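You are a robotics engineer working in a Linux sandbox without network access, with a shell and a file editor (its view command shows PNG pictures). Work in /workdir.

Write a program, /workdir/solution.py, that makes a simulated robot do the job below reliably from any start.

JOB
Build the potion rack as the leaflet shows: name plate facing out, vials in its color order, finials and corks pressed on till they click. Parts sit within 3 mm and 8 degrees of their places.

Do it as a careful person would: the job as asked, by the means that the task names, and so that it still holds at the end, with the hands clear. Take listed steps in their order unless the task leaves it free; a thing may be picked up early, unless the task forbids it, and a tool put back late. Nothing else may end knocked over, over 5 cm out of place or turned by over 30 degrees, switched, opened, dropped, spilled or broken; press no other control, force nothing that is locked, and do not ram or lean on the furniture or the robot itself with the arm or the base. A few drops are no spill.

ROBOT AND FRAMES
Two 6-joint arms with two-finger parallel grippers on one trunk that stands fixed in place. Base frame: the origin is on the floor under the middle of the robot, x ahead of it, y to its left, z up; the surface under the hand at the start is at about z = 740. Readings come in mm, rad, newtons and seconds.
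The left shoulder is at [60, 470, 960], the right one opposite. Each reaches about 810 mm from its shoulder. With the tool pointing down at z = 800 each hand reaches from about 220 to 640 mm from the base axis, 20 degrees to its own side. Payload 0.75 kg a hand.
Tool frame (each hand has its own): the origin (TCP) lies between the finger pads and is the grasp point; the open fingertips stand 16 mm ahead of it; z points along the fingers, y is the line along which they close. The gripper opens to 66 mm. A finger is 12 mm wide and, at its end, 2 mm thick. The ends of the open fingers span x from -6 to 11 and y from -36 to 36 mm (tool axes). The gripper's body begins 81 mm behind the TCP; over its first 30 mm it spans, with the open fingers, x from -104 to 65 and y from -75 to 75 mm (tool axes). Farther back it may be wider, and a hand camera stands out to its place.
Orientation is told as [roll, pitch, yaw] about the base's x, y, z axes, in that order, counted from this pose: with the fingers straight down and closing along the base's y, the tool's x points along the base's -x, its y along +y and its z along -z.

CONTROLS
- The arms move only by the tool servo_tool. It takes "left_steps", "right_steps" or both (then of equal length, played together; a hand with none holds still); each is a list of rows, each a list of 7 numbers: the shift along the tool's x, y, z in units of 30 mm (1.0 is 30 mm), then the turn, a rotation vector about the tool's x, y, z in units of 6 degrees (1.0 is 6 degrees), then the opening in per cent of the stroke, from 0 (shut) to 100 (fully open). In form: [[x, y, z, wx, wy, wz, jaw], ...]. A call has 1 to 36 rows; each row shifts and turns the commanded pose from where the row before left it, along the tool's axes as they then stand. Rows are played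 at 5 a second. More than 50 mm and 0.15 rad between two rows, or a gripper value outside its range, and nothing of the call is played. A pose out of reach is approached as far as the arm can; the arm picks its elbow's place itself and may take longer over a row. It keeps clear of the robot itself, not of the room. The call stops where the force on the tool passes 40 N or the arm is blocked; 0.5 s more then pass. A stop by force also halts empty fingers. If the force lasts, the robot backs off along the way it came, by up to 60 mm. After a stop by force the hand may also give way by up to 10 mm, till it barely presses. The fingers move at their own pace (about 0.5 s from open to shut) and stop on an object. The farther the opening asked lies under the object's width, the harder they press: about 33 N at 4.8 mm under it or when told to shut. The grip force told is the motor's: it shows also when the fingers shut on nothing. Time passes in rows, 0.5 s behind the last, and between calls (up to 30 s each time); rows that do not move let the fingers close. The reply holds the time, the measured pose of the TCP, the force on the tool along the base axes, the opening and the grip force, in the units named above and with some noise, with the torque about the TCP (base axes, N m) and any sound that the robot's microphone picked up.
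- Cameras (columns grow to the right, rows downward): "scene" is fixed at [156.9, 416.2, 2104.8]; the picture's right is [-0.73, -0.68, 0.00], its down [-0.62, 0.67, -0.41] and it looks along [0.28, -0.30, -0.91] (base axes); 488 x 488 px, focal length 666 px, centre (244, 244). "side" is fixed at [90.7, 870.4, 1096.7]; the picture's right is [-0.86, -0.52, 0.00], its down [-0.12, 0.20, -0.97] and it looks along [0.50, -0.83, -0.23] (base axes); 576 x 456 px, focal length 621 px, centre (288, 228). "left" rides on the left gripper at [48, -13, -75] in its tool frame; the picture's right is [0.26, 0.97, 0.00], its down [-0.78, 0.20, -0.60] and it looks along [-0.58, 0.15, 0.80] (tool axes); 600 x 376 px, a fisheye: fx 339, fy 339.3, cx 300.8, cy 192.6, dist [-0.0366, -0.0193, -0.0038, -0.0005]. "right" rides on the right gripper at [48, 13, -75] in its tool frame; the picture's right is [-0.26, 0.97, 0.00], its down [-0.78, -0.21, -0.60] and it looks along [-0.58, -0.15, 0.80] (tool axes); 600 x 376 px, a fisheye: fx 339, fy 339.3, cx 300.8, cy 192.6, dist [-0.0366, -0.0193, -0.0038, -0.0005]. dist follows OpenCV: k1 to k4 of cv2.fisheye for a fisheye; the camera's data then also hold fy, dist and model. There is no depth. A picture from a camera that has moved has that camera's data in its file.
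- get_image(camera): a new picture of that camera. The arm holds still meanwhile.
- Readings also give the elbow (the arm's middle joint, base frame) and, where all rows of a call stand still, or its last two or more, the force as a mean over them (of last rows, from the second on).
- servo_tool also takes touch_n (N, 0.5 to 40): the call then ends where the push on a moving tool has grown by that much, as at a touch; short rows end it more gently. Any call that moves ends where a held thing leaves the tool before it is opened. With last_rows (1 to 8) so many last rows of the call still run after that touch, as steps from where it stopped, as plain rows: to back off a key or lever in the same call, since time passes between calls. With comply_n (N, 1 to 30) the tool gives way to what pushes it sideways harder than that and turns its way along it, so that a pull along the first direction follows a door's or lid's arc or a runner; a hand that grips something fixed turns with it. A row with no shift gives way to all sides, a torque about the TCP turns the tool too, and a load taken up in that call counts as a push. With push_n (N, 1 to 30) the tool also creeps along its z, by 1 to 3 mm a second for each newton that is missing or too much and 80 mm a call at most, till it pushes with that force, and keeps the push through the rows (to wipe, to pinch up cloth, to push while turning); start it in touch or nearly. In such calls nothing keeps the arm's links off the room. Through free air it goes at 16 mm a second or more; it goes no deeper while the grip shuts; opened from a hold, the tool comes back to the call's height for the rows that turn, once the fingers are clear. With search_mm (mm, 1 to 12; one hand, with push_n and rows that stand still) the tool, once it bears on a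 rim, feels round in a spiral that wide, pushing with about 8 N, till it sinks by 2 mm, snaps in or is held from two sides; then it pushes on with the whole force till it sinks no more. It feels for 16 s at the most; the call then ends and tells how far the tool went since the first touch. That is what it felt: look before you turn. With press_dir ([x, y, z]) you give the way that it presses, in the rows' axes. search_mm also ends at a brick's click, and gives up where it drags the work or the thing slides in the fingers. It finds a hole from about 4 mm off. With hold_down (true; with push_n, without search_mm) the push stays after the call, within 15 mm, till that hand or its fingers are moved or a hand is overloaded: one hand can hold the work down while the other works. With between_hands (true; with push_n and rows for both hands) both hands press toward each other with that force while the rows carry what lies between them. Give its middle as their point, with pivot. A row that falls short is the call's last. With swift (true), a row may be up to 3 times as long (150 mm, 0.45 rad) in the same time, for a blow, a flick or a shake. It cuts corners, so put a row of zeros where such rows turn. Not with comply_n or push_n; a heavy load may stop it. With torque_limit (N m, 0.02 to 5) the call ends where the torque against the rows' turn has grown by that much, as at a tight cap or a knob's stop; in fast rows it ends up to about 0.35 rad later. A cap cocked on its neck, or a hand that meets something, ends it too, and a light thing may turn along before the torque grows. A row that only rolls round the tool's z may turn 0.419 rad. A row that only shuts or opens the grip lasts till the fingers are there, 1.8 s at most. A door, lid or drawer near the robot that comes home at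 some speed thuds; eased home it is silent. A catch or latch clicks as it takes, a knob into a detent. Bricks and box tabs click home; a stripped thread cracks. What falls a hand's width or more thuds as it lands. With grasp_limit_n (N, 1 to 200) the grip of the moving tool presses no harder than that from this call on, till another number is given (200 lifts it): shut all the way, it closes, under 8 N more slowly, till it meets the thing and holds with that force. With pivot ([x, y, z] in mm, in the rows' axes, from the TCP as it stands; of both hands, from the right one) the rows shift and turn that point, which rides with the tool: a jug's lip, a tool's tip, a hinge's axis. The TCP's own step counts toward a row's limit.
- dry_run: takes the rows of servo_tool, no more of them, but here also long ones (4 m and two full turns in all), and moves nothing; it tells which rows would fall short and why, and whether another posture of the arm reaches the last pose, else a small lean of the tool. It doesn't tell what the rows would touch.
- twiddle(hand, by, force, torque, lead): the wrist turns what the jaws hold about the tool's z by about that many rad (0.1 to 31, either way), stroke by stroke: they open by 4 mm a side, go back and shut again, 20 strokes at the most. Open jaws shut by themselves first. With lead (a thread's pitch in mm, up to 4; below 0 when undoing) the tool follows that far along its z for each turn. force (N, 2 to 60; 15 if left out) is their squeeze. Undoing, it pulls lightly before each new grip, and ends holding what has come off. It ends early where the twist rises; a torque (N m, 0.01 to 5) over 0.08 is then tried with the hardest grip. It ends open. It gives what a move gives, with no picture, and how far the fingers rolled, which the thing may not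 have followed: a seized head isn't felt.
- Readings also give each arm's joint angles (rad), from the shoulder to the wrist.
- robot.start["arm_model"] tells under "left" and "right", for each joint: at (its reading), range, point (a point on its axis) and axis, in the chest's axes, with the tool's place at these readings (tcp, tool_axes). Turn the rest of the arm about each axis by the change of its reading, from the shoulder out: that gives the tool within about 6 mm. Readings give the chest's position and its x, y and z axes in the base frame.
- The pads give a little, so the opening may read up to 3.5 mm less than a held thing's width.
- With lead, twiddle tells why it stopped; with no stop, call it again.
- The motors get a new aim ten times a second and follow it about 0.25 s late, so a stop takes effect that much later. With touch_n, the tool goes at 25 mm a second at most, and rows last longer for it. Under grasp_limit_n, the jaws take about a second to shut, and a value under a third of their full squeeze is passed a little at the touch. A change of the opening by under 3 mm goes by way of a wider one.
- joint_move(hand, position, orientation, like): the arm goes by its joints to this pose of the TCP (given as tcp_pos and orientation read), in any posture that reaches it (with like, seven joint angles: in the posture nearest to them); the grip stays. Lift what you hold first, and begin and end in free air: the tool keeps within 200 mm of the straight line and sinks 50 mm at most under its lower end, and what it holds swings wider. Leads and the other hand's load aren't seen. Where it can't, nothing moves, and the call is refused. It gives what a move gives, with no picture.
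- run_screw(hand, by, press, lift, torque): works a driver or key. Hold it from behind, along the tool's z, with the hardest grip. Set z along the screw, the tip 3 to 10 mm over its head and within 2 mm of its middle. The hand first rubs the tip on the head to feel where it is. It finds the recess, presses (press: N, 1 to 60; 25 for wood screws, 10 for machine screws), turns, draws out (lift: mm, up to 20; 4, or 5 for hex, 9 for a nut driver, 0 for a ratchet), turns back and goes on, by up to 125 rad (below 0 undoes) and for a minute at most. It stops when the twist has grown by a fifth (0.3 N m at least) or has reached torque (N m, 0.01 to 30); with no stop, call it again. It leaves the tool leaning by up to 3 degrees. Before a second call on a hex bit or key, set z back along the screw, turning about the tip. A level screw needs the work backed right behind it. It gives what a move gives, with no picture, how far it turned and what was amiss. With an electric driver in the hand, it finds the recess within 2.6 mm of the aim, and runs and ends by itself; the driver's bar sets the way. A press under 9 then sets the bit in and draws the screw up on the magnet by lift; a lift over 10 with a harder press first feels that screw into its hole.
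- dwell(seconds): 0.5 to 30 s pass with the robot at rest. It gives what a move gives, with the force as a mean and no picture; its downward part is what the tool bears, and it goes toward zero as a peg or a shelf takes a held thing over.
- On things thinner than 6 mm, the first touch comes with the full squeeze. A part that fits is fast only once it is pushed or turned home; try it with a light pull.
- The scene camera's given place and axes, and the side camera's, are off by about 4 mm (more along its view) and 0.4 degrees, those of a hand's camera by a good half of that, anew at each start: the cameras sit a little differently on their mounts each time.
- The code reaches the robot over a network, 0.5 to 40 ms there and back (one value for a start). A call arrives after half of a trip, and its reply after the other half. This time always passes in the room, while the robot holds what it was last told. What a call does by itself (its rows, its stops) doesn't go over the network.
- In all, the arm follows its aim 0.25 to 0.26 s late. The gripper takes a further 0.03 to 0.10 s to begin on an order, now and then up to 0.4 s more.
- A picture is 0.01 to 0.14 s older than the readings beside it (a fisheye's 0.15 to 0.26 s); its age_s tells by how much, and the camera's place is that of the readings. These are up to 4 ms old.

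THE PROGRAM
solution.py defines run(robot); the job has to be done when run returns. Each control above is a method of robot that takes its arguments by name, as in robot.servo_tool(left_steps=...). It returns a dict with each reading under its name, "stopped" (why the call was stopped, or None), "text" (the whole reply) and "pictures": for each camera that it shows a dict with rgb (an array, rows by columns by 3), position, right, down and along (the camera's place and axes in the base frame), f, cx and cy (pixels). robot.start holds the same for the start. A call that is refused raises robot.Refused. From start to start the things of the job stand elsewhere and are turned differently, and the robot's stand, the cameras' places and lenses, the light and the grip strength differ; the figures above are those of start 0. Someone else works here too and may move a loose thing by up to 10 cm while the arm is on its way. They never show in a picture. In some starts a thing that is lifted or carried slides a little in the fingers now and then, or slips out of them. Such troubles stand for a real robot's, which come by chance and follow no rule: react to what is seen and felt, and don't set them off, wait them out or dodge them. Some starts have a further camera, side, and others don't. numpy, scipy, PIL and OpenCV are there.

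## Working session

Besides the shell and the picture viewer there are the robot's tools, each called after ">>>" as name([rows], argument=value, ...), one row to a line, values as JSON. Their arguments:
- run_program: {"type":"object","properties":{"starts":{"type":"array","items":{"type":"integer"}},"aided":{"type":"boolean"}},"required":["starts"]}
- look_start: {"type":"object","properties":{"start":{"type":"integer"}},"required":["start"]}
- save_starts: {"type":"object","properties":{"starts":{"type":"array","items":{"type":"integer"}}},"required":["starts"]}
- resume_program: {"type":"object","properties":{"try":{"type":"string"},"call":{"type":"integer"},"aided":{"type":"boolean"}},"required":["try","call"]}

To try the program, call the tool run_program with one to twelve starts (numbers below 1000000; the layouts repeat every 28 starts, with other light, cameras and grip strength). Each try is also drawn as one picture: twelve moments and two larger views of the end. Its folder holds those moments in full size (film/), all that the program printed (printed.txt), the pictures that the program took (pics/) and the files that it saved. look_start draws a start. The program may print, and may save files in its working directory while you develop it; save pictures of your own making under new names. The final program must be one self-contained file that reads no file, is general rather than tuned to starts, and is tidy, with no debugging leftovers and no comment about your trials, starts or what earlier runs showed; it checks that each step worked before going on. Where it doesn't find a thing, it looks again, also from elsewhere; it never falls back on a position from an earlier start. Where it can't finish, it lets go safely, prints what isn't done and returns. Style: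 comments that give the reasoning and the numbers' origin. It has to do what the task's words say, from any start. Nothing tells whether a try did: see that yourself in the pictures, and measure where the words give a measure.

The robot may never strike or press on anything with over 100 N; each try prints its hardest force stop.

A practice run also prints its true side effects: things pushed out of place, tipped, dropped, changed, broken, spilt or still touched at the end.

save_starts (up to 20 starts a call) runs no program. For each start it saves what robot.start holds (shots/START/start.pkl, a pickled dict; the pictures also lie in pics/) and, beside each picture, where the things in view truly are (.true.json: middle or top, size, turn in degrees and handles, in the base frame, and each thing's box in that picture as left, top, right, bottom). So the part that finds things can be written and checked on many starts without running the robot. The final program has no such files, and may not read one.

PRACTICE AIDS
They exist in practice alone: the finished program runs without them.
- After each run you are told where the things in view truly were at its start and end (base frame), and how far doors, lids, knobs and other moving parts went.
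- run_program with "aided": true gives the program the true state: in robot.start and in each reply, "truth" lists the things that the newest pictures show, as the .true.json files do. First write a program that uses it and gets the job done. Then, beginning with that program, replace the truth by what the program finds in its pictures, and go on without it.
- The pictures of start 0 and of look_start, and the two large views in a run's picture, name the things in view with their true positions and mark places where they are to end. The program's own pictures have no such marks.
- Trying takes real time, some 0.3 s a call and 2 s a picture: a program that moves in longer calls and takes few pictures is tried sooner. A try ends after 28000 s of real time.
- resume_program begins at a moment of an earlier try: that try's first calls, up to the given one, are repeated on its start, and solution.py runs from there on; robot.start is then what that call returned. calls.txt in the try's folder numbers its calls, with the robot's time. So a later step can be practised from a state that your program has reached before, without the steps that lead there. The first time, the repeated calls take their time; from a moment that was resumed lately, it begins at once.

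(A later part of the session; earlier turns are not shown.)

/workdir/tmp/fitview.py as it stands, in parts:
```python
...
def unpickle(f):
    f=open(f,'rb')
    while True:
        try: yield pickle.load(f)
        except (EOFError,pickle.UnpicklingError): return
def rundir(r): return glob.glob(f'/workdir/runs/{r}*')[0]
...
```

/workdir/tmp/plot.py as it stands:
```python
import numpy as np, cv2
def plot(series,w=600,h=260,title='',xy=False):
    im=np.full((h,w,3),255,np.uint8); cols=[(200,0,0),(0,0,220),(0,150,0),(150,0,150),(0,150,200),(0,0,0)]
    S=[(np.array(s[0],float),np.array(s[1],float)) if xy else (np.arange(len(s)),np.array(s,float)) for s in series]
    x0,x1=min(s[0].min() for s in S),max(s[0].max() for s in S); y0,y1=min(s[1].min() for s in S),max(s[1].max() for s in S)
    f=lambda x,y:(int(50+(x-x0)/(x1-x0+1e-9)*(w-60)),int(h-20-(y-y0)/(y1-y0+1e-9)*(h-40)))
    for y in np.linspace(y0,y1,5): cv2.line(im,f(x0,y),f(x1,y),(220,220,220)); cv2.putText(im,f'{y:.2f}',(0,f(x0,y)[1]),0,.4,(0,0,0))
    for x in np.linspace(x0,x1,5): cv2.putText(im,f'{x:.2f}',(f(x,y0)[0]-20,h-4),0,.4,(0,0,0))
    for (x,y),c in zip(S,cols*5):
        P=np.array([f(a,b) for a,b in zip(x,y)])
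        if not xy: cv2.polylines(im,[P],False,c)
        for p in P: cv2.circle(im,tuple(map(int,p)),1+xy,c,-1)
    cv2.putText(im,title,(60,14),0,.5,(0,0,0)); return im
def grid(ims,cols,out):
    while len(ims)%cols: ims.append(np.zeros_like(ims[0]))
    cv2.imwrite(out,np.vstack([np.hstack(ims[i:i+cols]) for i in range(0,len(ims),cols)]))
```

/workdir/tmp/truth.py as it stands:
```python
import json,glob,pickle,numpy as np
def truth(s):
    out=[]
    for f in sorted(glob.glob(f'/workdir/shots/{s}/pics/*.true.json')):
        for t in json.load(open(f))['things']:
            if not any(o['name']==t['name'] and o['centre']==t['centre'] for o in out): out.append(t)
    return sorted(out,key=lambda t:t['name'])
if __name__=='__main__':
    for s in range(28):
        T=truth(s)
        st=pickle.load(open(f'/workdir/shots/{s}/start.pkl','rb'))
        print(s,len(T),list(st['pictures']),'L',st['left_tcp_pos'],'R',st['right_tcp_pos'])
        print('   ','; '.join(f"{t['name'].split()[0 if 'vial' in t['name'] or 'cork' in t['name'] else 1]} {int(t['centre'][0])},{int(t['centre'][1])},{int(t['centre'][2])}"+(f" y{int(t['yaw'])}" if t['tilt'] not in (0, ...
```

```bash
cd /workdir && grep -v "  look" runs/017_start17/log.txt | cut -c1-200 | head -70
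```

```text
  30    51 == PLAN plate [90.0 -205.0 771.0] tilt 0 right cost 0.5 pick [90.0 -210.2 787.9] h90 t14 put [-40.2 -5.8 795.4] h89 t15 SEAT 0.0s
  32    70 confirm plate fit#0 [32] share 0.85 n 41 [-1.0 1.4 -0.0 | 0.0 -0.0 -0.1] | est-true [-1.0 1.4 -0.0] tilt 0
  33    72 at [-0.8 -0.9 -0.9 | -0.2 0.1 -0.1]
  34    73 gripped 3.60 | est-true [-0.6 2.0 0.1] tilt 0
  39    82 measure plate 2 fit#1 [37, 39] share 0.71 n 105 [1.4 -4.6 -3.3 | 2.5 -1.1 3.7] in hand [-6.3 2.0 35.0]
  39    82 is [3.1 -5.0 15.6 | 1.9 -1.3 3.9] rack [-0.2 -0.6 -0.0 | 0.0 0.0 -0.0] | est-true [1.5 -3.2 -2.9] tilt 1
  41    85 hover 0.5 [1.4 1.2 1.6 | -0.3 -0.2 -0.2]
  42    88 slid [5.1 -6.6 -5.1] [0.2 0.5 0.9]
  43    89 dip [5.2 -6.7 -5.8] [-6.8 -4.3 8.5] False
  46    89 measure plate 1 fit#2 [44] share 0.64 n 14 [0.4 3.8 1.8 | -2.1 0.2 -0.2] in hand [-3.5 1.7 34.6]
  46    89 is [5.6 -6.1 5.8 | 0.7 6.8 -1.4] rack [-0.3 1.9 -0.0 | 0.0 0.0 -0.0] | est-true [1.3 0.6 -1.8] tilt 9
  47    93 hover 0.7 [1.2 -1.0 -0.1 | -0.1 0.0 0.0]
  48    95 slid [2.8 -2.0 -2.1] [-1.8 -4.3 6.1]
  49    97 dip [2.9 -2.2 -2.9] [-0.6 -1.1 7.0] True
  50   100 down [1.4 4.7 5.6 | 0.8 -0.5 0.2] [1.9 1.3 8.7]
  51   101 press 3 [1.5 4.7 5.4 | 0.9 -0.5 0.0] [1.8 2.2 13.9]
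  57   105 measure plate 1 fit#3 [53] share 0.67 n 16 [-1.1 2.1 -3.6 | -7.1 -1.1 -1.0] in hand [-5.1 1.3 37.8]
  57   105 is [-0.4 5.6 2.2 | -6.4 -1.5 -0.9] rack [-0.1 0.5 -0.0 | 0.0 0.0 -0.1] | est-true [0.1 2.1 -5.4] tilt 1
  60   110 hover 0.4 [0.4 -0.2 -0.8 | -0.3 -0.0 -0.2]
  61   112 slid [4.9 -4.7 -1.7] [-5.1 -3.4 1.3]
  62   114 dip [5.3 -4.0 -2.8] [-6.2 -2.9 5.8] False
  64   114 measure plate 2 fit#4 [63, 64] share 0.72 n 87 [1.8 -9.1 1.5 | 6.0 -3.1 -0.8] in hand [-9.8 4.6 32.8]
  64   114 is [8.6 -16.1 10.2 | 9.6 4.0 -1.1] rack [-0.2 6.1 -0.0 | 0.0 0.0 -0.3] | est-true [1.5 -4.6 -2.6] tilt 13
  66   119 hover 0.4 [-0.3 0.6 -0.8 | -0.1 0.6 -0.1]
  67   121 slid [1.8 -0.8 -0.3] [2.6 -0.2 6.9]
  68   122 slid [-2.1 2.2 -2.2] [3.3 0.8 5.9]
  69   124 dip [-1.7 2.0 -3.0] [-0.1 -0.8 6.9] True
  70   126 down [-0.0 3.3 5.3 | 0.8 -0.0 -0.4] [1.1 0.2 11.7]
  71   128 press 3 [0.1 3.2 5.2 | 0.7 -0.2 -0.1] [-2.2 -0.5 15.3]
  74   129 measure plate 2 fit#5 [73, 74] share 0.76 n 86 [-0.3 -2.0 0.5 | 1.1 0.7 -0.1] in hand [-11.2 4.0 32.1]
  74   129 is [-1.6 8.7 5.4 | 1.8 0.4 -0.8] rack [-0.0 0.2 -0.0 | 0.0 0.0 0.2] | est-true [1.5 -6.9 -2.1] tilt 6
  77   133 hover 0.2 [0.2 -0.3 0.2 | -0.1 0.6 0.1]
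  78   136 slid [4.4 -2.9 -4.8] [8.2 5.4 5.7]
  79   137 dip [5.1 -2.2 -5.6] [-6.7 -4.9 9.8] True
  80   140 down [5.5 -2.4 5.0 | 0.5 -0.6 -0.5] [3.7 0.5 13.4]
  81   141 press 3 [6.0 -2.0 5.0 | 0.5 -0.5 -0.4] [-3.7 -5.9 20.5]
  87   148 measure plate 1 fit#6 [85] share 0.89 n 80 [0.2 6.2 -1.1 | 2.9 1.2 -0.1] in hand [-5.3 2.5 35.3]
  87   148 is [8.6 7.1 3.7 | 3.5 0.6 0.4] rack [-1.2 -1.2 -0.0 | 0.0 0.0 -0.4] | est-true [1.5 -1.0 -3.9] tilt 5
  91   153 hover 1.0 [-1.6 0.4 0.8 | -0.5 -0.4 -0.0]
  92   156 slid [-6.7 9.5 1.0] [0.3 -0.3 0.7]
  93   157 dip [-8.6 11.2 -2.5] [-5.3 -4.8 3.7] False
  98   162 measure plate 1 fit#7 [96] share 0.53 n 19 [-1.2 -2.2 -5.2 | -0.6 -0.5 -0.1] in hand [-7.7 2.3 40.2]
  98   162 is [-9.6 8.8 3.3 | -5.3 -6.6 1.4] rack [-1.2 -1.2 -0.0 | 0.0 0.0 -0.4] | est-true [1.2 -3.6 -8.4] tilt 7
 100   166 hover 0.3 [-0.5 0.2 -0.1 | -0.6 0.0 0.0]
 101   169 slid [1.1 -5.9 -5.0] [0.2 0.1 1.0]
 102   170 dip [0.1 -7.9 -10.2] [-7.0 -5.8 5.3] False
 105   172 measure plate 2 fit#8 [103, 105] share 0.76 n 82 [2.1 -3.9 7.2 | -0.1 -0.2 0.0] in hand [-9.8 3.0 31.9]
 105   172 is [6.0 -12.4 5.7 | 1.7 7.7 -1.1] rack [-4.6 -0.7 -0.0 | 0.0 0.0 -0.6] | est-true [0.6 -6.1 -2.0] tilt 12
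 106   176 hover 0.4 [0.4 -0.8 -0.5 | -0.1 0.3 -0.1]
 107   178 slid [2.4 -2.2 -2.7] [3.7 1.2 6.0]
 108   180 dip [2.0 -2.8 -3.8] [-4.1 -5.1 6.2] True
 109   183 down [-0.8 4.3 5.4 | 0.6 -0.2 0.1] [-6.6 -3.6 6.5]
 110   184 press 3 [-0.4 4.4 5.2 | 0.7 -0.2 0.1] [2.8 3.6 15.2]
 111   185 !! SETBACK the plate doesn't go in
 150   259    recovered; lost ['plate']
 150   259 !! SETBACK a plate is missing
 187   331    recovered; lost ['plate']
 187   331 !! SETBACK a plate is missing
 224   405    recovered; lost ['plate']
 224   405 !! SETBACK a plate is missing
 261   478    recovered; lost ['plate']
 261   478 !! SETBACK a plate is missing
```

```bash
cd /workdir && cat tmp/fitview.py && OMP_NUM_THREADS=1 timeout 200 python3 tmp/fitview.py 017_start17 70 0 1 2 4
```

```text
exec(open('/workdir/tmp/lib.py').read())
def unpickle(f):
    f=open(f,'rb')
    while True:
        try: yield pickle.load(f)
        except (EOFError,pickle.UnpicklingError): return
def rundir(r): return glob.glob(f'/workdir/runs/{r}*')[0]
def thing_of(kind,T,opening=66):
    K={**KINDS,'bar':BASE,'leaflet':LEAFLET,'trunk':TRUNK,'limb':LIMB}
    return (fingers(opening) if kind=='fingers' else hand(round(opening)) if kind=='hand' else K[kind]).at(T)
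@functools.cache
def picmap(r):
    N=[e['n'] for e in unpickle(rundir(r)+'/calls.pkl') if e['name']=='get_image']; P=sorted((f for f in glob.glob(rundir(r)+'/pics/*.png') if '/000_' not in f),key=lambda f:int(f.split('/')[-1].split('_')[0]))
    if len(N)!=len(P): print('pics',len(N),len(P))
    return dict(zip(N[::-1],P[::-1]))
def picfile(r,n): return picmap(r)[n]
def view_of(r,d,things=()):
    f=picfile(r,d['n']); p=json.load(open(f[:-3]+'json')); p['rgb']=cv2.imread(f)[...,::-1]
    v=View(p); v.T=d['T']; v.own=[thing_of(k,T,d['opening']) for k,T in d['own']]; v.n=d['n']; v.side=d['side']; v.balance([*FIXTURES,*things]); return v
def fit_of(r,k):
    d=list(unpickle(rundir(r)+'/fits.pkl'))[k]; op=min(d['openings'])
    sc=[*FIXTURES,*BASKETS,*[thing_of(*t,op) for t in d['scenery']]]
    return [view_of(r,v,sc) for v in d['views']],[thing_of(*t) for t in d['movers']],sc,d['pivot'],d['cov'],d['step']
def tiles(r,k,half=55,px=400,refit=True):
    V,M,S,p,cov,step=fit_of(r,k); f=Fit(V,M,S,p,cov); out=[]
    if not refit: f.step=step
    c=apply(f.M,M[0].centre)
    for v in V:
        im,proj=crop(v,c,half,px); im=(255*(im/255)**.8).astype(np.uint8)
        g=copy.copy(f); g.views=[v]; keep=f.step.copy(); g.refine(1.0)
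        if hasattr(g,'found'):
            P=v.eye+v.rays(g.pixels)*100
            for q,ok in zip(proj(P),g.found): cv2.circle(im,tuple(np.rint(q).astype(int)),1,(0,255,0) if ok else (0,0,255),-1)
        cv2.putText(im,f'#{k} {v.n}{v.side[0]} {g.share:.2f}',(3,14),0,.45,(0,255,255)); out.append(im)
    return out
def sheet(T,cols=4):
    T=T+[np.zeros_like(T[0])]*(-len(T)%cols); return np.vstack([np.hstack(T[i:i+cols]) for i in range(0,len(T),cols)])
if __name__=='__main__':
    T=[t for k in sys.argv[3:] for t in tiles(sys.argv[1],int(k),float(sys.argv[2]))]; cv2.imwrite('/workdir/tmp/a.png',sheet(T,min(4,len(T))))
```

View /workdir/tmp/a.png

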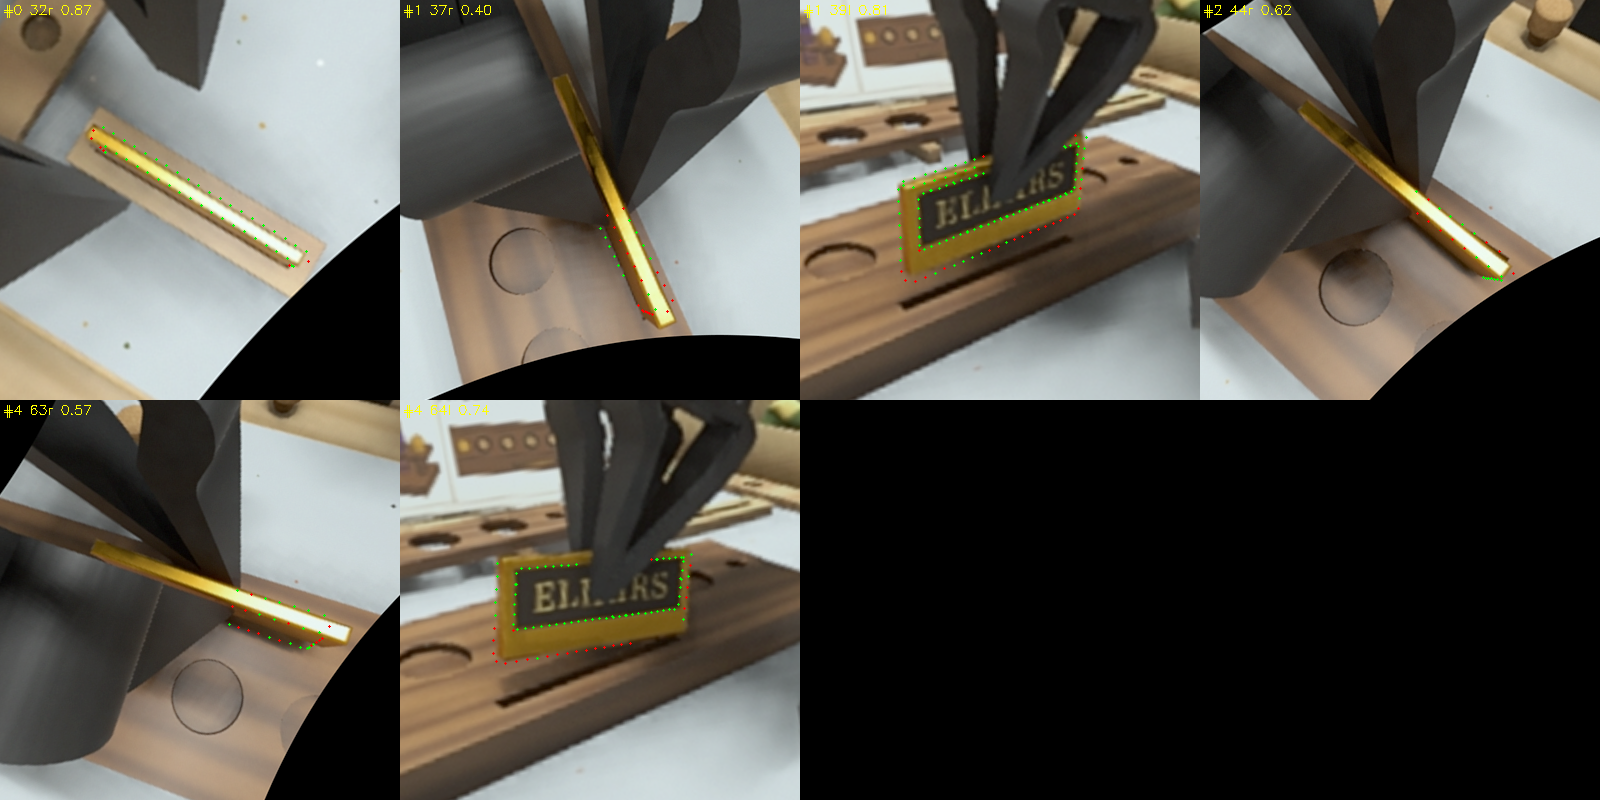

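```bash
cd /workdir && grep -v "  look" runs/017_start13/log.txt | awk '/PLAN cork/{n++} n>=5' | head -48 | cut -c1-190
```

```text
 545   970 == PLAN cork [-1.3 42.1 856.4] tilt 0 left cost 0.5 pick [-1.2 41.4 874.9] h-79 t14 put [-0.8 41.5 874.5] h-40 t15 SEAT 0.1s
 548   978 confirm cork fit#71 [548] share 0.50 n 25 [-0.5 0.2 -0.0 | -0.0 -0.0 -0.0] | est-true [0.2 -0.6 0.4] tilt 0
 549   981 at [0.3 -0.5 1.0 | -0.1 0.0 -0.3]
 550   982 gripped 19.50 | est-true [0.3 -0.4 -0.5] tilt 0
 553   986 measure cork 2 fit#72 [551, 553] share 0.56 n 44 [-0.3 -0.0 0.6 | -1.7 -0.4 0.0] in hand [8.8 -0.2 29.6]
 553   986 is [-0.5 0.4 -0.3 | -1.1 -0.4 -0.0] rack [-1.5 -1.1 0.0 | -0.0 -0.0 -0.1] | est-true [0.0 -0.4 -0.3] tilt 0
 554   988 down [1.1 0.0 1.6 | -0.2 -0.2 -0.1] [-7.5 7.1 -0.9]
 555   989 TEXT heard: snap
 555   989 press 3 [0.3 0.2 -0.9 | 0.1 0.1 -0.1] [0.3 -1.0 4.7]
 560   992 left cork rack [-1.6 -1.0 0.0 | -0.0 -0.0 -0.1] fit#73 [559, 560] share 0.49 n 38 [0.1 1.2 -1.9 | -2.6 -1.4 -0.0] | est-true [0.5 0.3 -0.9] tilt 0
 560   992 == PLAN cork [63.0 -78.2 763.0] tilt 0 right cost 3.9 pick [64.0 -81.1 781.0] h109 t37 put [-3.1 82.5 874.0] h56 t37 SEAT 0.2s
 563  1000 confirm cork fit#74 [563] share 1.00 n 45 [-0.1 0.0 -0.0 | -0.0 -0.0 -0.0] | est-true [-0.1 -0.1 -0.0] tilt 0
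 566  1005 at [0.5 -0.0 -0.4 | -0.3 -0.1 0.0]
 567  1006 gripped 19.50 | est-true [-1.0 -1.7 -1.8] tilt 1
 572  1017 measure cork 2 fit#75 [570, 572] share 0.64 n 60 [0.4 0.8 2.3 | -5.3 3.5 0.0] in hand [13.7 0.2 21.8]
 572  1017 is [-0.7 -1.6 22.4 | -5.2 3.5 -0.0] rack [-1.4 -1.1 0.0 | -0.0 -0.0 -0.1] | est-true [-0.3 -0.5 0.3] tilt 1
 581  1027 hover 0.8 [0.3 -0.6 -1.2 | 0.2 -0.3 0.1]
 582  1029 dip [-0.6 -1.3 -6.1] [-2.3 -3.8 1.1] True
 583  1030 down [0.8 1.3 1.6 | 0.4 -0.2 -0.0] [1.0 0.4 2.6]
 584  1031 press 3 [0.3 0.6 0.3 | 0.2 -0.1 -0.2] [-1.4 -1.1 6.2]
 585  1032 press 7 [-0.1 -0.2 -0.1 | -0.3 0.1 0.0] [-2.1 -1.3 11.1]
 586  1034 press 12 [-0.5 -0.6 -0.1 | -0.3 0.3 0.3] [-0.4 -1.0 15.2]
 587  1035 press 18 [-0.9 -1.2 0.1 | -0.4 0.3 0.3] [0.2 2.0 19.9]
 588  1036 press 25 [-1.5 -2.8 0.1 | -0.9 0.7 0.5] [0.2 0.5 27.3]
 591  1037 measure cork 2 fit#76 [590, 591] share 0.60 n 53 [-0.1 -0.1 0.3 | -0.2 0.3 -0.0] in hand [14.9 0.2 22.5]
 591  1037 is [-1.5 -2.3 0.9 | -1.2 0.9 -0.0] rack [-2.1 -0.7 0.0 | -0.0 -0.0 0.1] | est-true [-0.5 -0.7 -0.2] tilt 5
 592  1040 down [-0.2 -0.3 0.3 | 0.1 0.0 0.2] [5.9 7.8 -2.1]
 593  1041 press 3 [-0.0 -1.7 0.1 | -0.3 0.1 0.1] [-4.2 -5.1 5.5]
 594  1042 press 7 [0.0 -1.5 -0.0 | -0.3 -0.0 -0.0] [2.1 1.3 9.3]
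 595  1043 press 12 [-0.1 -2.1 -0.2 | -0.8 0.4 -0.2] [-2.9 -2.9 14.4]
 596  1044 press 18 [-0.2 -1.8 -0.4 | -0.7 0.4 0.1] [3.6 3.1 19.5]
 597  1045 press 25 [0.3 -3.2 -0.8 | -1.1 0.2 0.4] [0.0 -1.0 28.4]
 600  1046 measure cork 2 fit#77 [599, 600] share 0.63 n 56 [0.2 0.1 0.2 | -0.1 0.0 -0.0] in hand [14.7 0.1 22.5]
 600  1046 is [-0.1 -1.6 0.3 | -1.0 0.2 -0.0] rack [-1.9 -0.9 0.0 | -0.0 -0.0 0.1] | est-true [-0.2 -0.3 0.3] tilt 6
 601  1049 down [-0.2 0.7 1.2 | -0.1 -0.1 0.1] [5.7 7.0 -1.8]
 602  1050 press 3 [0.3 0.3 0.5 | -0.0 -0.2 -0.0] [0.7 1.0 6.6]
 603  1051 press 7 [0.2 0.1 0.3 | 0.2 0.1 -0.0] [1.5 1.0 9.0]
 604  1052 press 12 [-0.3 -0.8 0.5 | -0.4 0.1 -0.1] [-2.0 -2.2 14.3]
 605  1053 press 18 [-0.7 -1.3 0.3 | -0.5 0.4 0.2] [-0.2 -0.2 19.2]
 606  1054 press 25 [0.2 -3.3 -0.2 | -1.2 0.4 0.4] [-0.9 -3.1 26.2]
 609  1055 measure cork 2 fit#78 [608, 609] share 0.66 n 58 [0.0 -0.2 -0.2 | 0.2 -0.1 -0.0] in hand [14.9 -0.0 22.5]
 609  1055 is [-0.1 -2.2 0.3 | -0.8 0.2 -0.0] rack [-2.1 -1.0 0.0 | -0.0 -0.0 0.1] | est-true [-0.3 0.0 0.3] tilt 6
 610  1058 down [-1.2 1.1 0.9 | 0.1 -0.2 0.0] [7.4 7.9 -0.7]
 611  1059 press 3 [-0.4 -0.5 0.3 | -0.1 -0.0 -0.1] [-3.8 -5.0 6.1]
 612  1060 press 7 [-0.3 -0.7 0.1 | -0.0 0.1 -0.1] [-0.3 -1.6 11.8]
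 613  1061 press 12 [-0.6 -1.1 0.1 | -0.5 0.2 0.0] [-2.2 -3.0 15.1]
 614  1062 press 18 [-0.9 -1.5 0.0 | -0.5 0.5 0.3] [-1.6 -2.0 20.7]
 615  1063 press 25 [-0.3 -3.7 -0.2 | -1.2 0.3 0.9] [-3.4 -3.8 26.3]
```

```bash
cd /workdir && grep -v "  look" runs/017_start0/log.txt | awk '/PLAN rail/{n++} n>=1' | head -12 | cut -c1-260; grep -h "gripped" -B2 -A1 runs/017_start*/log.txt | grep -A3 "confirm cork" | grep "gripped\|measure" | cut -c1-150 | awk '{ if ($3=="gripped") printf "%s ", $0; else print $(NF-2),$(NF-1),$NF }' | head -50
```

```text
 121   209 == PLAN rail [120.0 25.0 765.0] tilt 0 left cost 8.0 pick [118.1 144.0 780.3] h0 t29 put [-1.4 119.2 825.3] h0 t29 SEAT 0.0s
 123   214 confirm rail fit#14 [123] share 0.96 n 113 [-0.5 -0.2 -0.1 | -0.0 0.0 -0.1] | est-true [-0.5 -0.2 -0.1] tilt 0
 125   217 at [1.0 0.4 0.0 | 0.3 -0.4 0.5]
 126   219 gripped 40.90 | est-true [-2.1 0.4 -0.3] tilt 0
 127   222 NUDGED right [-6.8 7.6 0.6]
 130   226 TEXT stopped in row 11 (left hand): the held thing left the tool; the commanded pose is now the measured one
 130   226 NUDGED left [-16.6 -26.4 -0.6]
 130   226 !! SETBACK the right arm stopped: stopped in row 11 (left hand): the held thing left the tool; the commanded pose is now the measured one
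 171   302    recovered; lost ['rail']
 171   302 !! SETBACK a rail is missing
 208   376    recovered; lost ['rail']
 208   376 !! SETBACK a rail is missing
 369   641 gripped 19.50 | est-true [-1.0 0.0 -1.9] tilt 0 [3.1 0.5 28.8]
 389   672 gripped 19.30 | est-true [-1.3 -0.4 -1.1] tilt 1 [4.8 -0.0 29.6]
 414   726 gripped 19.30 | est-true [-0.2 -0.1 -1.2] tilt 0 [-0.2 0.1 26.8]
 440   782 gripped 0.00 | est-true [-1.1 0.9 -0.3] tilt 4  456   816 gripped 19.50 | est-true [-1.0 -1.1 0.1] tilt 0 [9.8 0.2 26.3]
 482   857 gripped 19.50 | est-true [-0.7 -0.8 0.0] tilt 4 [-9.0 0.3 27.7]
 451   816 gripped 19.30 | est-true [-3.9 -5.4 -1.8] tilt 1 [-3.6 -0.2 27.8]
 471   848 gripped 18.90 | est-true [-0.2 -0.3 -0.8] tilt 0 [-0.2 0.5 24.6]
 491   891 gripped 19.40 | est-true [0.9 -0.5 0.0] tilt 0 [0.5 0.7 28.3]
 510   929 gripped 19.30 | est-true [1.1 -0.4 -0.8] tilt 0 [-6.2 0.2 24.5]
 550   982 gripped 19.50 | est-true [0.3 -0.4 -0.5] tilt 0  567  1006 gripped 19.50 | est-true [-1.0 -1.7 -1.8] tilt 1 [13.7 0.2 21.8]
 664  1133 gripped 19.50 | est-true [-1.0 -1.0 -2.0] tilt 0 [-8.4 0.2 22.1]
 764  1266 gripped 19.40 | est-true [-1.0 -0.5 -0.6] tilt 0 [14.8 -0.1 23.6]
 850  1378 gripped 19.50 | est-true [-0.6 -0.1 -1.4] tilt 0 [14.5 0.0 23.4]
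 413   777 gripped 19.80 | est-true [0.5 -0.1 0.0] tilt 0  437   813 gripped 19.70 | est-true [0.2 -1.0 -0.9] tilt 0 [1.0 0.9 27.5]
 457   847 gripped 19.40 | est-true [0.5 -1.0 -3.3] tilt 2 [9.7 -0.1 23.6]
 554   983 gripped 19.50 | est-true [0.1 -0.6 -0.1] tilt 0 [9.8 -0.3 26.0]
 624  1085 gripped 19.50 | est-true [0.5 -1.2 -1.2] tilt 0  702  1191 gripped 19.50 | est-true [0.8 -0.9 -1.5] tilt 0 [12.5 -0.4 26.6]
 411   743 gripped 19.60 | est-true [0.3 0.1 -1.2] tilt 0 [1.2 0.9 31.4]
 437   786 gripped 19.60 | est-true [0.8 0.6 -1.4] tilt 0 [0.2 0.3 27.7]
 459   835 gripped 19.30 | est-true [0.4 0.3 -1.2] tilt 0 [-1.4 0.3 28.9]
 484   876 gripped 19.60 | est-true [0.1 -0.4 -1.0] tilt 0  425   791 gripped 19.50 | est-true [0.2 0.4 -2.2] tilt 0 [3.1 0.7 27.5]
 451   832 gripped 19.50 | est-true [-0.8 -0.5 0.0] tilt 0 [2.0 0.3 27.8]
 477   868 gripped 19.20 | est-true [-0.2 -0.2 -1.9] tilt 0  505   912 gripped 19.20 | est-true [-0.5 -0.4 -0.6] tilt 0 [13.1 -0.8 24.1]
 564   988 gripped 19.20 | est-true [-0.2 -0.5 -0.0] tilt 0 [-7.5 -0.7 32.2]
 587  1030 gripped 19.40 | est-true [-0.8 -0.1 -2.6] tilt 0  454   918 gripped 19.60 | est-true [-1.0 0.0 -0.9] tilt 1 [2.7 0.1 28.2]
 475   971 gripped 19.70 | est-true [-0.0 -0.0 -2.4] tilt 0 [3.3 0.3 26.5]
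 497  1019 gripped 19.30 | est-true [-0.8 -0.4 -0.2] tilt 0 [0.3 0.6 26.9]
 527  1072 gripped 19.40 | est-true [-0.9 0.1 -1.8] tilt 1 [8.6 0.1 26.0]
 549  1115 gripped 19.70 | est-true [0.2 -0.2 -0.4] tilt 0 
```

```bash
cd /workdir && cat tmp/lib.py | head -30; cat tmp/t60.py; cat > tmp/t70.py <<'EOF'
exec(open('/workdir/tmp/fitview.py').read().split("if __name__")[0])
r=sys.argv[1]; a,b=int(sys.argv[2]),int(sys.argv[3]); what=sys.argv[4]
for e in unpickle(rundir(r)+'/calls.pkl'):
    if a<=e['n']<=b:
        R=e['r']; tr=[t for t in R.get('truth',[]) if what in t['name']]
        print(e['n'],e['name'],[ (k[0],len(v)) for k,v in e['args'].items() if 'steps' in k], 't%.1f'%R['t'],'L',R['left_tcp_pos'],R['left_width'],'R',R['right_tcp_pos'],R['right_width'],[(t['centre'],t['tilt']) for t in tr][:2], R['stopped'] or '')
EOF
OMP_NUM_THREADS=1 python3 tmp/t70.py 017_start0 122 132 rail
```

```text
import glob,pickle,sys,time,json
for _f in sorted(glob.glob('/workdir/src/*.py')): exec(compile(open(_f).read(),_f,'exec'))
np.set_printoptions(precision=2,suppress=True,linewidth=200)
sys.path.append('/workdir/tmp')
from plot import plot,grid
from truth import truth
def start(s): return pickle.load(open(f'/workdir/shots/{s}/start.pkl','rb'))
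def origin(s): r=[t for t in truth(s%28) if t['name']=='rack rail'][0]['centre']; return np.array([r[0]-120,r[1]-25,0.])
def read_pose(r,h): return pose(r[h+'_tcp_pos'],Rotation.from_euler('xyz',r[h+'_orientation']).as_matrix()@np.diag([-1.,1,-1]))
def draw(v,fits=(),sc=1,box=None,gamma=1,text=None):
    x0,y0,x1,y1=box or (0,0,*v.size)
    M=np.array([[sc,0,(0.5-x0)*sc-.5],[0,sc,(0.5-y0)*sc-.5]],np.float32)
    im=cv2.warpAffine((255*(np.clip(v.rgb,0,255)/255)**gamma).astype(np.uint8),M,(int((x1-x0)*sc),int((y1-y0)*sc)),flags=cv2.INTER_CUBIC)
    for f in fits:
        if hasattr(f,'found'):
            for q,g in zip(f.pixels,f.found): cv2.circle(im,tuple(np.rint((q+.5-(x0,y0))*sc-.5).astype(int)),1,(0,255,0) if g else(255,0,0),-1)
    if text: cv2.putText(im,text,(3,14),0,.45,(0,0,0),3);cv2.putText(im,text,(3,14),0,.45,(255,255,0))
    return im[...,::-1].copy()
def load(run):
    d=pickle.load(open(glob.glob(f'/workdir/runs/{run}*/log.pkl')[0],'rb')); V=[]
    for e in d['views']:
        v=View.__new__(View); v.__dict__.update(e); v.rgb=e['rgb'].astype(np.float32); v.size=np.array(v.rgb.shape[1::-1]); v.angles=np.linspace(0,1.35,2000)
        v.own=[fingers(e['opening']).at(T) for k,T in e['own'] if k=='fingers']; V.append(v)
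    return d['log'],V
def crop(v,c,half=50,px=400,R=None):
    "a pinhole view at c, upright in the world"
    z=unit(np.array(c)-v.eye); x=unit(np.cross(z,UP if R is None else R)); y=np.cross(z,x); g=(np.arange(px)+.5-px/2)*2*half/px
    P=np.array(c)+g[None,:,None]*x+g[:,None,None]*y
    im=cv2.remap(v.rgb,v.project(P).astype(np.float32),None,cv2.INTER_CUBIC)
    def proj(X): d=np.asarray(X)-v.eye; d=d*(norm(np.array(c)-v.eye)/(d@z))[...,None]; return np.stack([d@x,d@y],-1)*px/2/half+px/2-.5
exec(open('tmp/lib.py').read()); exec(open('dev/hooks.py').read())
for s in (3,4,6,11):
    S=list(unpickle(f'runs/014_start{s}/states.pkl')); st=[x for x in S if len(x['rack'][2])==3][0]
    cell=restore(st); t=time.time()
    try:
        leg=_plan(cell,[p for p in cell.loose if p.kind=='rail'],STEPS['rail'])
        print(s,st['n'],origin(s),leg.part.kind,leg.arm.side,'%.1f'%leg.cost,tilt_of(leg.pick),tilt_of(leg.put),leg.arm.joints(leg.pick),leg.arm.joints(leg.put),'%.1f'%(time.time()-t))
    except Setback as e: print(s,e)
122 servo_tool [('l', 17)] t213.7 L [625.8, 189.3, 872.2] 56.0 R [521.5, -75.3, 843.1] 33.1 [([650.0, 60.0, 765.0], 0)] Traceback (most recent call last):
  File "/workdir/tmp/t70.py", line 6, in <module>
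    print(e['n'],e['name'],[ (k[0],len(v)) for k,v in e['args'].items() if 'steps' in k], 't%.1f'%R['t'],'L',R['left_tcp_pos'],R['left_width'],'R',R['right_tcp_pos'],R['right_width'],[(t['centre'],t['tilt']) for t in tr][:2], R['stopped'] or '')
                                                                                                  ~^^^^^
KeyError: 't'
```

```bash
cd /workdir && sed -i "s/'t%.1f'%R\['t'\]/'t%.1f'%R.get('t',0)/; s/R\['left_tcp_pos'\]/R.get('left_tcp_pos')/; s/R\['right_tcp_pos'\]/R.get('right_tcp_pos')/; s/R\['left_width'\]/R.get('left_width')/; s/R\['right_width'\]/R.get('right_width')/; s/R\['stopped'\]/R.get('stopped')/" tmp/t70.py; OMP_NUM_THREADS=1 python3 tmp/t70.py 017_start0 122 132 rail; ls runs/017_start0/film
```

```text
122 servo_tool [('l', 17)] t213.7 L [625.8, 189.3, 872.2] 56.0 R [521.5, -75.3, 843.1] 33.1 [([650.0, 60.0, 765.0], 0)] 
123 get_image [] t0.0 L None None R None None [([650.0, 60.0, 765.0], 0)] 
124 servo_tool [('l', 9)] t216.2 L [653.7, 190.5, 775.9] 56.0 R [521.6, -75.3, 844.2] 33.1 [([650.0, 60.0, 765.0], 0)] 
125 servo_tool [('l', 2)] t217.1 L [654.7, 192.9, 776.3] 56.0 R [521.7, -75.2, 844.6] 33.1 [([650.0, 60.0, 765.0], 0)] 
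126 servo_tool [('l', 1)] t218.6 L [654.2, 193.0, 776.1] 40.9 R [521.8, -74.6, 845.2] 33.1 [([652.0, 60.0, 765.0], 0)] 
127 servo_tool [('l', 13)] t221.8 L [540.7, 184.7, 850.8] 40.9 R [515.0, -67.0, 845.8] 33.0 [([549.0, 50.0, 841.0], 0)] 
128 servo_tool [('l', 5)] t223.3 L [542.2, 183.2, 851.7] 41.0 R [515.6, -68.7, 846.1] 32.4 [([550.0, 48.0, 842.0], 2)] 
129 get_image [] t0.0 L None None R None None [([550.0, 48.0, 842.0], 2)] 
130 servo_tool [('r', 19)] t226.2 L [525.6, 156.8, 851.1] 0.1 R [508.2, -57.9, 899.7] 65.3 [([588.0, 75.0, 764.0], 26)] stopped in row 11 (left hand): the held thing left the tool; the commanded pose is now the measured one
131 servo_tool [('l', 1)] t227.3 L [524.5, 156.8, 850.5] 56.2 R [507.7, -57.8, 897.5] 65.3 [([588.0, 75.0, 764.0], 26)] 
132 servo_tool [('l', 6)] t229.0 L [524.9, 156.3, 880.0] 56.2 R [507.5, -57.9, 897.2] 65.3 [([588.0, 75.0, 764.0], 26)] 
00_0s.png
01_33s.png
02_50s.png
03_92s.png
04_120s.png
05_152s.png
06_192s.png
07_226s.png
08_289s.png
09_367s.png
10_431s.png
11_522s.png
```

```bash
cd /workdir && grep -v "  look" runs/017_start14/log.txt | grep -n "PLAN\|SETB\|TEXT\|recovered\|left \|NUDG" | tail -22 | cut -c1-210; echo; grep -v "  look" runs/017_start21/log.txt | grep "PLAN\|SETB\|recovered\|NUDG" | tail -22 | cut -c1-210
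```

```text
192: 396   727 == PLAN cork [-184.4 -189.4 752.0] tilt 0 right cost 0.1 pick [-182.5 -187.1 770.0] h-108 t0 put [-3.7 -85.1 874.0] h174 t0 SEAT 2.0s
193: 397   734 NUDGED right [1.1 1.3 4.3]
195: 400   743 !! SETBACK the cork is no longer where it was
196: 408   765    recovered; lost []
197: 408   765 == PLAN cork [-36.1 -183.3 763.0] tilt 0 right cost 0.1 pick [-34.9 -182.0 781.3] h49 t7 put [1.0 -85.1 874.3] h-18 t7 SEAT 2.2s
206: 425   796 TEXT heard: snap
208: 430   799 left cork rack [-0.5 1.0 -0.0 | 0.0 0.0 0.0] fit#56 [429, 430] share 0.88 n 63 [-0.2 1.1 -0.4 | -0.8 -0.4 -0.0] | est-true [-0.7 0.2 0.6] tilt 0
209: 430   799 == PLAN cork [-184.4 -189.3 752.0] tilt 0 right cost 0.5 pick [-186.2 -193.0 769.5] h64 t7 put [-2.5 -45.6 873.5] h62 t7 SEAT 1.3s
217: 446   827 TEXT heard: snap
219: 451   830 left cork rack [-0.6 1.0 -0.0 | 0.0 0.0 0.1] fit#59 [450, 451] share 0.94 n 44 [0.8 0.5 -0.7 | 0.1 -1.0 0.0] | est-true [0.2 -0.5 0.3] tilt 0
220: 451   830 == PLAN cork [-165.9 -103.0 752.0] tilt 0 right cost 1.1 pick [-166.6 -103.1 770.5] h4 t22 put [-1.1 0.6 874.5] h39 t22 SEAT 0.9s
290: 536   940 !! SETBACK the cork doesn't go in
291: 539   950 TEXT heard: pop, pop, thud
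292: 549   973    recovered; lost []
293: 549   973 == PLAN cork [39.0 -370.3 752.0] tilt 0 right cost 1.1 pick [38.4 -370.1 770.5] h-10 t22 put [-1.6 0.8 874.5] h41 t22 SEAT 0.8s
334: 608  1050 !! SETBACK the cork doesn't go in
335: 619  1075    recovered; lost []
336: 619  1075 == PLAN cork [38.0 -366.7 752.0] tilt 0 right cost 1.1 pick [37.3 -366.5 770.5] h-10 t22 put [-1.6 0.8 874.5] h41 t22 SEAT 0.8s
379: 687  1154 !! SETBACK the cork doesn't go in
380: 698  1181    recovered; lost []
381: 698  1181 == PLAN cork [-174.3 -281.8 752.0] tilt 0 right cost 1.1 pick [-174.9 -281.6 770.5] h-10 t22 put [-1.6 0.8 874.5] h41 t22 SEAT 0.8s
425: 757  1255 !! SETBACK the cork doesn't go in

 211   346 == PLAN red [-117.6 120.1 795.8] tilt 0 left cost 0.0 pick [-120.7 119.6 823.8] h8 t0 put [-0.5 83.6 838.0] h82 t0 SEAT 0.2s
 254   412 == PLAN yellow [-120.9 42.7 795.0] tilt 0 left cost 0.1 pick [-119.7 44.1 823.3] h49 t7 put [-0.2 42.6 838.3] h-52 t7 SEAT 0.2s
 264   440 NUDGED left [-0.2 0.7 -4.5]
 281   463 == PLAN green [124.9 290.1 798.0] tilt 0 left cost 0.5 pick [125.3 290.5 826.5] h49 t14 put [-0.3 1.0 838.5] h-65 t14 SEAT 0.2s
 308   513 == PLAN blue [56.7 232.4 795.0] tilt 0 left cost 1.6 pick [56.3 231.9 823.5] h49 t22 put [-0.4 -40.9 838.5] h-73 t22 SEAT 0.2s
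 340   573 == PLAN purple [-122.0 236.1 795.0] tilt 0 left cost 3.8 pick [-126.6 230.6 820.3] h49 t29 put [-2.0 -77.2 835.3] h-77 t29 SEAT 0.2s
 343   581 !! SETBACK the purple is no longer where it was
 351   598    recovered; lost []
 351   598 == PLAN purple [-121.5 236.4 795.0] tilt 0 left cost 3.9 pick [-126.2 231.0 820.3] h49 t29 put [-1.6 -77.3 835.3] h-79 t29 SEAT 0.2s
 364   636 !! SETBACK the purple has slipped too far in the fingers
 376   668    recovered; lost []
 376   668 == PLAN purple [-127.2 237.6 795.0] tilt 0 left cost 4.3 pick [-131.9 232.2 820.3] h49 t29 put [-1.0 -77.4 835.3] h-82 t29 SEAT 0.2s
 406   730 == PLAN cork [-79.0 18.3 763.0] tilt 0 left cost 0.0 pick [-76.1 19.3 781.0] h-108 t0 put [-1.4 84.3 874.0] h56 t0 SEAT 2.0s
 432   772 == PLAN cork [-121.1 -88.6 763.0] tilt 0 left cost 0.1 pick [-124.8 -86.8 780.5] h-25 t7 put [-2.3 47.4 873.5] h-65 t7 SEAT 1.2s
 454   820 == PLAN cork [-6.0 -172.0 763.0] tilt 0 right cost 0.5 pick [-8.3 -176.7 779.9] h64 t14 put [-0.6 -90.1 872.9] h80 t15 SEAT 0.7s
 479   859 == PLAN cork [-149.0 -275.8 763.0] tilt 0 right cost 1.1 pick [-155.1 -274.6 779.2] h-10 t22 put [-1.8 -47.5 872.2] h73 t22 SEAT 0.3s
 502   912 !! SETBACK no way to bring the cork to its place
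 503   921 NUDGED right [1.0 0.6 4.1]
 504   922    recovered; lost []
 504   922 !! SETBACK no way to bring the cork to its place
 506   932    recovered; lost []
 506   932 !! SETBACK no way to bring the cork to its place
```

```bash
cd /workdir && for s in 22 5 21 12; do grep -v "  look" runs/017_start$s/log.txt | grep -B6 "SETB" | grep "PLAN\|SETB\|measure\| is \|confirm\|gripped\| at " | cut -c1-170; echo; done | head -90
```

```text
 291   522 == PLAN green [77.7 236.1 795.0] tilt 0 left cost 2.1 pick [73.6 231.4 821.2] h49 t22 put [-0.2 6.2 836.2] h-77 t22 SEAT 0.2s
 293   528 confirm green fit#38 [293] share 0.63 n 29 [0.0 -1.9 0.0 | -0.0 -0.0 0.0] | est-true [-0.3 -1.8 0.0] tilt 0
 294   531 at [-1.3 -1.0 -0.9 | -0.1 0.2 -0.2]
 295   532 gripped 24.60 | est-true [-0.6 -1.6 -0.6] tilt 0
 302   548 measure green 2 fit#39 [300, 302] share 0.90 n 163 [0.0 -1.3 1.6 | 0.4 0.4 -0.0] in hand [-18.0 0.5 66.5]
 302   548 is [-0.8 -0.6 56.1 | 0.9 0.6 0.0] rack [1.1 0.3 -0.0 | 0.0 0.0 0.9] | est-true [-0.3 0.0 0.1] tilt 1
 302   548 !! SETBACK the green has slipped too far in the fingers

 139   241 is [-0.3 0.4 -1.1 | 0.1 -1.0 0.1] rack [-0.5 -0.4 -0.0 | -0.0 0.0 -0.3] | est-true [0.1 -0.0 -0.1] tilt 1
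 143   244 == PLAN finial [-97.4 36.0 766.5] tilt 0 right cost 0.0 pick [-95.4 38.3 774.0] h-108 t0 put [2.0 -121.4 837.0] h-144 t0 SEAT 0.4s
 146   252 confirm finial fit#18 [146] share 1.00 n 38 [0.2 -0.5 0.0 | -0.0 0.0 -0.0] | est-true [-0.1 -0.5 0.5] tilt 0
 148   256 at [0.9 -0.5 -1.3 | -0.4 0.1 -0.2]
 149   258 gripped 0.00 | est-true [-7.6 57.4 0.4] tilt 0
 149   258 !! SETBACK the finial was not caught
 227   420 == PLAN yellow [-169.2 271.8 784.0] tilt 0 left cost 4.2 pick [-174.4 265.8 808.3] h49 t37 put [-1.2 50.2 834.3] h-82 t37 SEAT 0.2s
 231   436 confirm yellow fit#29 [231] share 0.45 n 27 [0.3 -1.1 0.0 | -0.0 0.0 -0.0] | est-true [0.1 -1.3 0.0] tilt 0
 232   439 at [-0.3 -0.9 -0.4 | -0.1 -0.2 0.2]
 233   440 gripped 24.60 | est-true [0.8 -1.8 -0.1] tilt 1
 241   463 measure yellow 2 fit#30 [239, 241] share 0.72 n 127 [0.6 0.8 0.0 | -0.2 -0.9 0.0] in hand [-35.7 -1.5 60.9]
 241   463 is [2.8 -0.6 58.2 | 0.2 -0.9 0.0] rack [-0.5 -0.4 0.0 | -0.0 -0.0 -0.2] | est-true [0.8 0.9 0.2] tilt 1
 241   463 !! SETBACK the yellow has slipped too far in the fingers
 253   497 == PLAN yellow [-168.9 271.7 784.0] tilt 0 left cost 4.0 pick [-174.1 265.8 808.3] h48 t37 put [-1.7 50.4 834.3] h-79 t37 SEAT 0.1s
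 256   508 confirm yellow fit#31 [256] share 0.37 n 23 [0.2 -1.1 0.0 | -0.0 0.0 -0.0] | est-true [0.2 -1.5 0.0] tilt 0
 258   512 at [0.4 1.4 -1.5 | 0.5 -0.8 -0.0]
 259   513 gripped 25.00 | est-true [-0.2 -0.9 0.0] tilt 0
 267   537 measure yellow 2 fit#32 [265, 267] share 0.68 n 119 [0.2 -0.9 0.7 | 1.6 1.1 0.0] in hand [-34.3 0.3 53.2]
 267   537 is [-0.3 0.7 56.7 | 1.9 1.3 0.0] rack [-0.5 -0.3 0.0 | -0.0 -0.0 -0.2] | est-true [-0.6 -0.1 0.6] tilt 1
 267   537 !! SETBACK the yellow has slipped too far in the fingers

 336   568 measure blue 2 fit#41 [335, 336] share 0.90 n 75 [-0.3 0.4 0.8 | 2.8 1.3 0.0] in hand [30.3 -0.2 63.9]
 336   568 is [0.6 0.8 -0.3 | 2.2 1.0 0.0] rack [-1.3 1.8 0.0 | 0.0 -0.0 0.2] | est-true [0.2 0.9 0.7] tilt 2
 340   573 == PLAN purple [-122.0 236.1 795.0] tilt 0 left cost 3.8 pick [-126.6 230.6 820.3] h49 t29 put [-2.0 -77.2 835.3] h-77 t29 SEAT 0.2s
 343   581 !! SETBACK the purple is no longer where it was
 351   598 == PLAN purple [-121.5 236.4 795.0] tilt 0 left cost 3.9 pick [-126.2 231.0 820.3] h49 t29 put [-1.6 -77.3 835.3] h-79 t29 SEAT 0.2s
 354   610 confirm purple fit#43 [354] share 0.45 n 26 [0.5 -0.5 0.0 | 0.0 -0.0 0.0] | est-true [0.9 -0.1 0.0] tilt 0
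 355   613 at [-0.7 0.2 -0.7 | 0.4 0.1 -0.4]
 356   614 gripped 24.70 | est-true [1.1 0.3 -0.1] tilt 0
 364   636 measure purple 2 fit#44 [362, 364] share 0.78 n 131 [-0.6 0.2 0.9 | 0.3 -0.3 -0.0] in hand [-26.6 0.5 60.7]
 364   636 is [-2.5 2.6 47.6 | 1.1 0.3 0.0] rack [-0.5 1.6 0.0 | 0.0 -0.0 0.3] | est-true [-0.3 0.3 0.6] tilt 1
 364   636 !! SETBACK the purple has slipped too far in the fingers
 502   912 !! SETBACK no way to bring the cork to its place
 504   922 !! SETBACK no way to bring the cork to its place
 506   932 !! SETBACK no way to bring the cork to its place

 431   763 == PLAN cork [-164.2 -177.6 752.0] tilt 0 right cost 1.1 pick [-164.8 -177.6 770.5] h4 t22 put [-0.6 0.4 874.5] h44 t22 SEAT 0.5s
 435   777 confirm cork fit#56 [435] share 1.00 n 24 [-1.1 0.6 0.0 | 0.0 -0.0 0.0] | est-true [-1.3 -0.0 0.0] tilt 4
 439   781 at [-1.3 0.5 19.5 | 0.0 -0.1 0.0]
 440   782 gripped 0.00 | est-true [-1.1 0.9 -0.3] tilt 4
 440   782 !! SETBACK the cork was not caught
```

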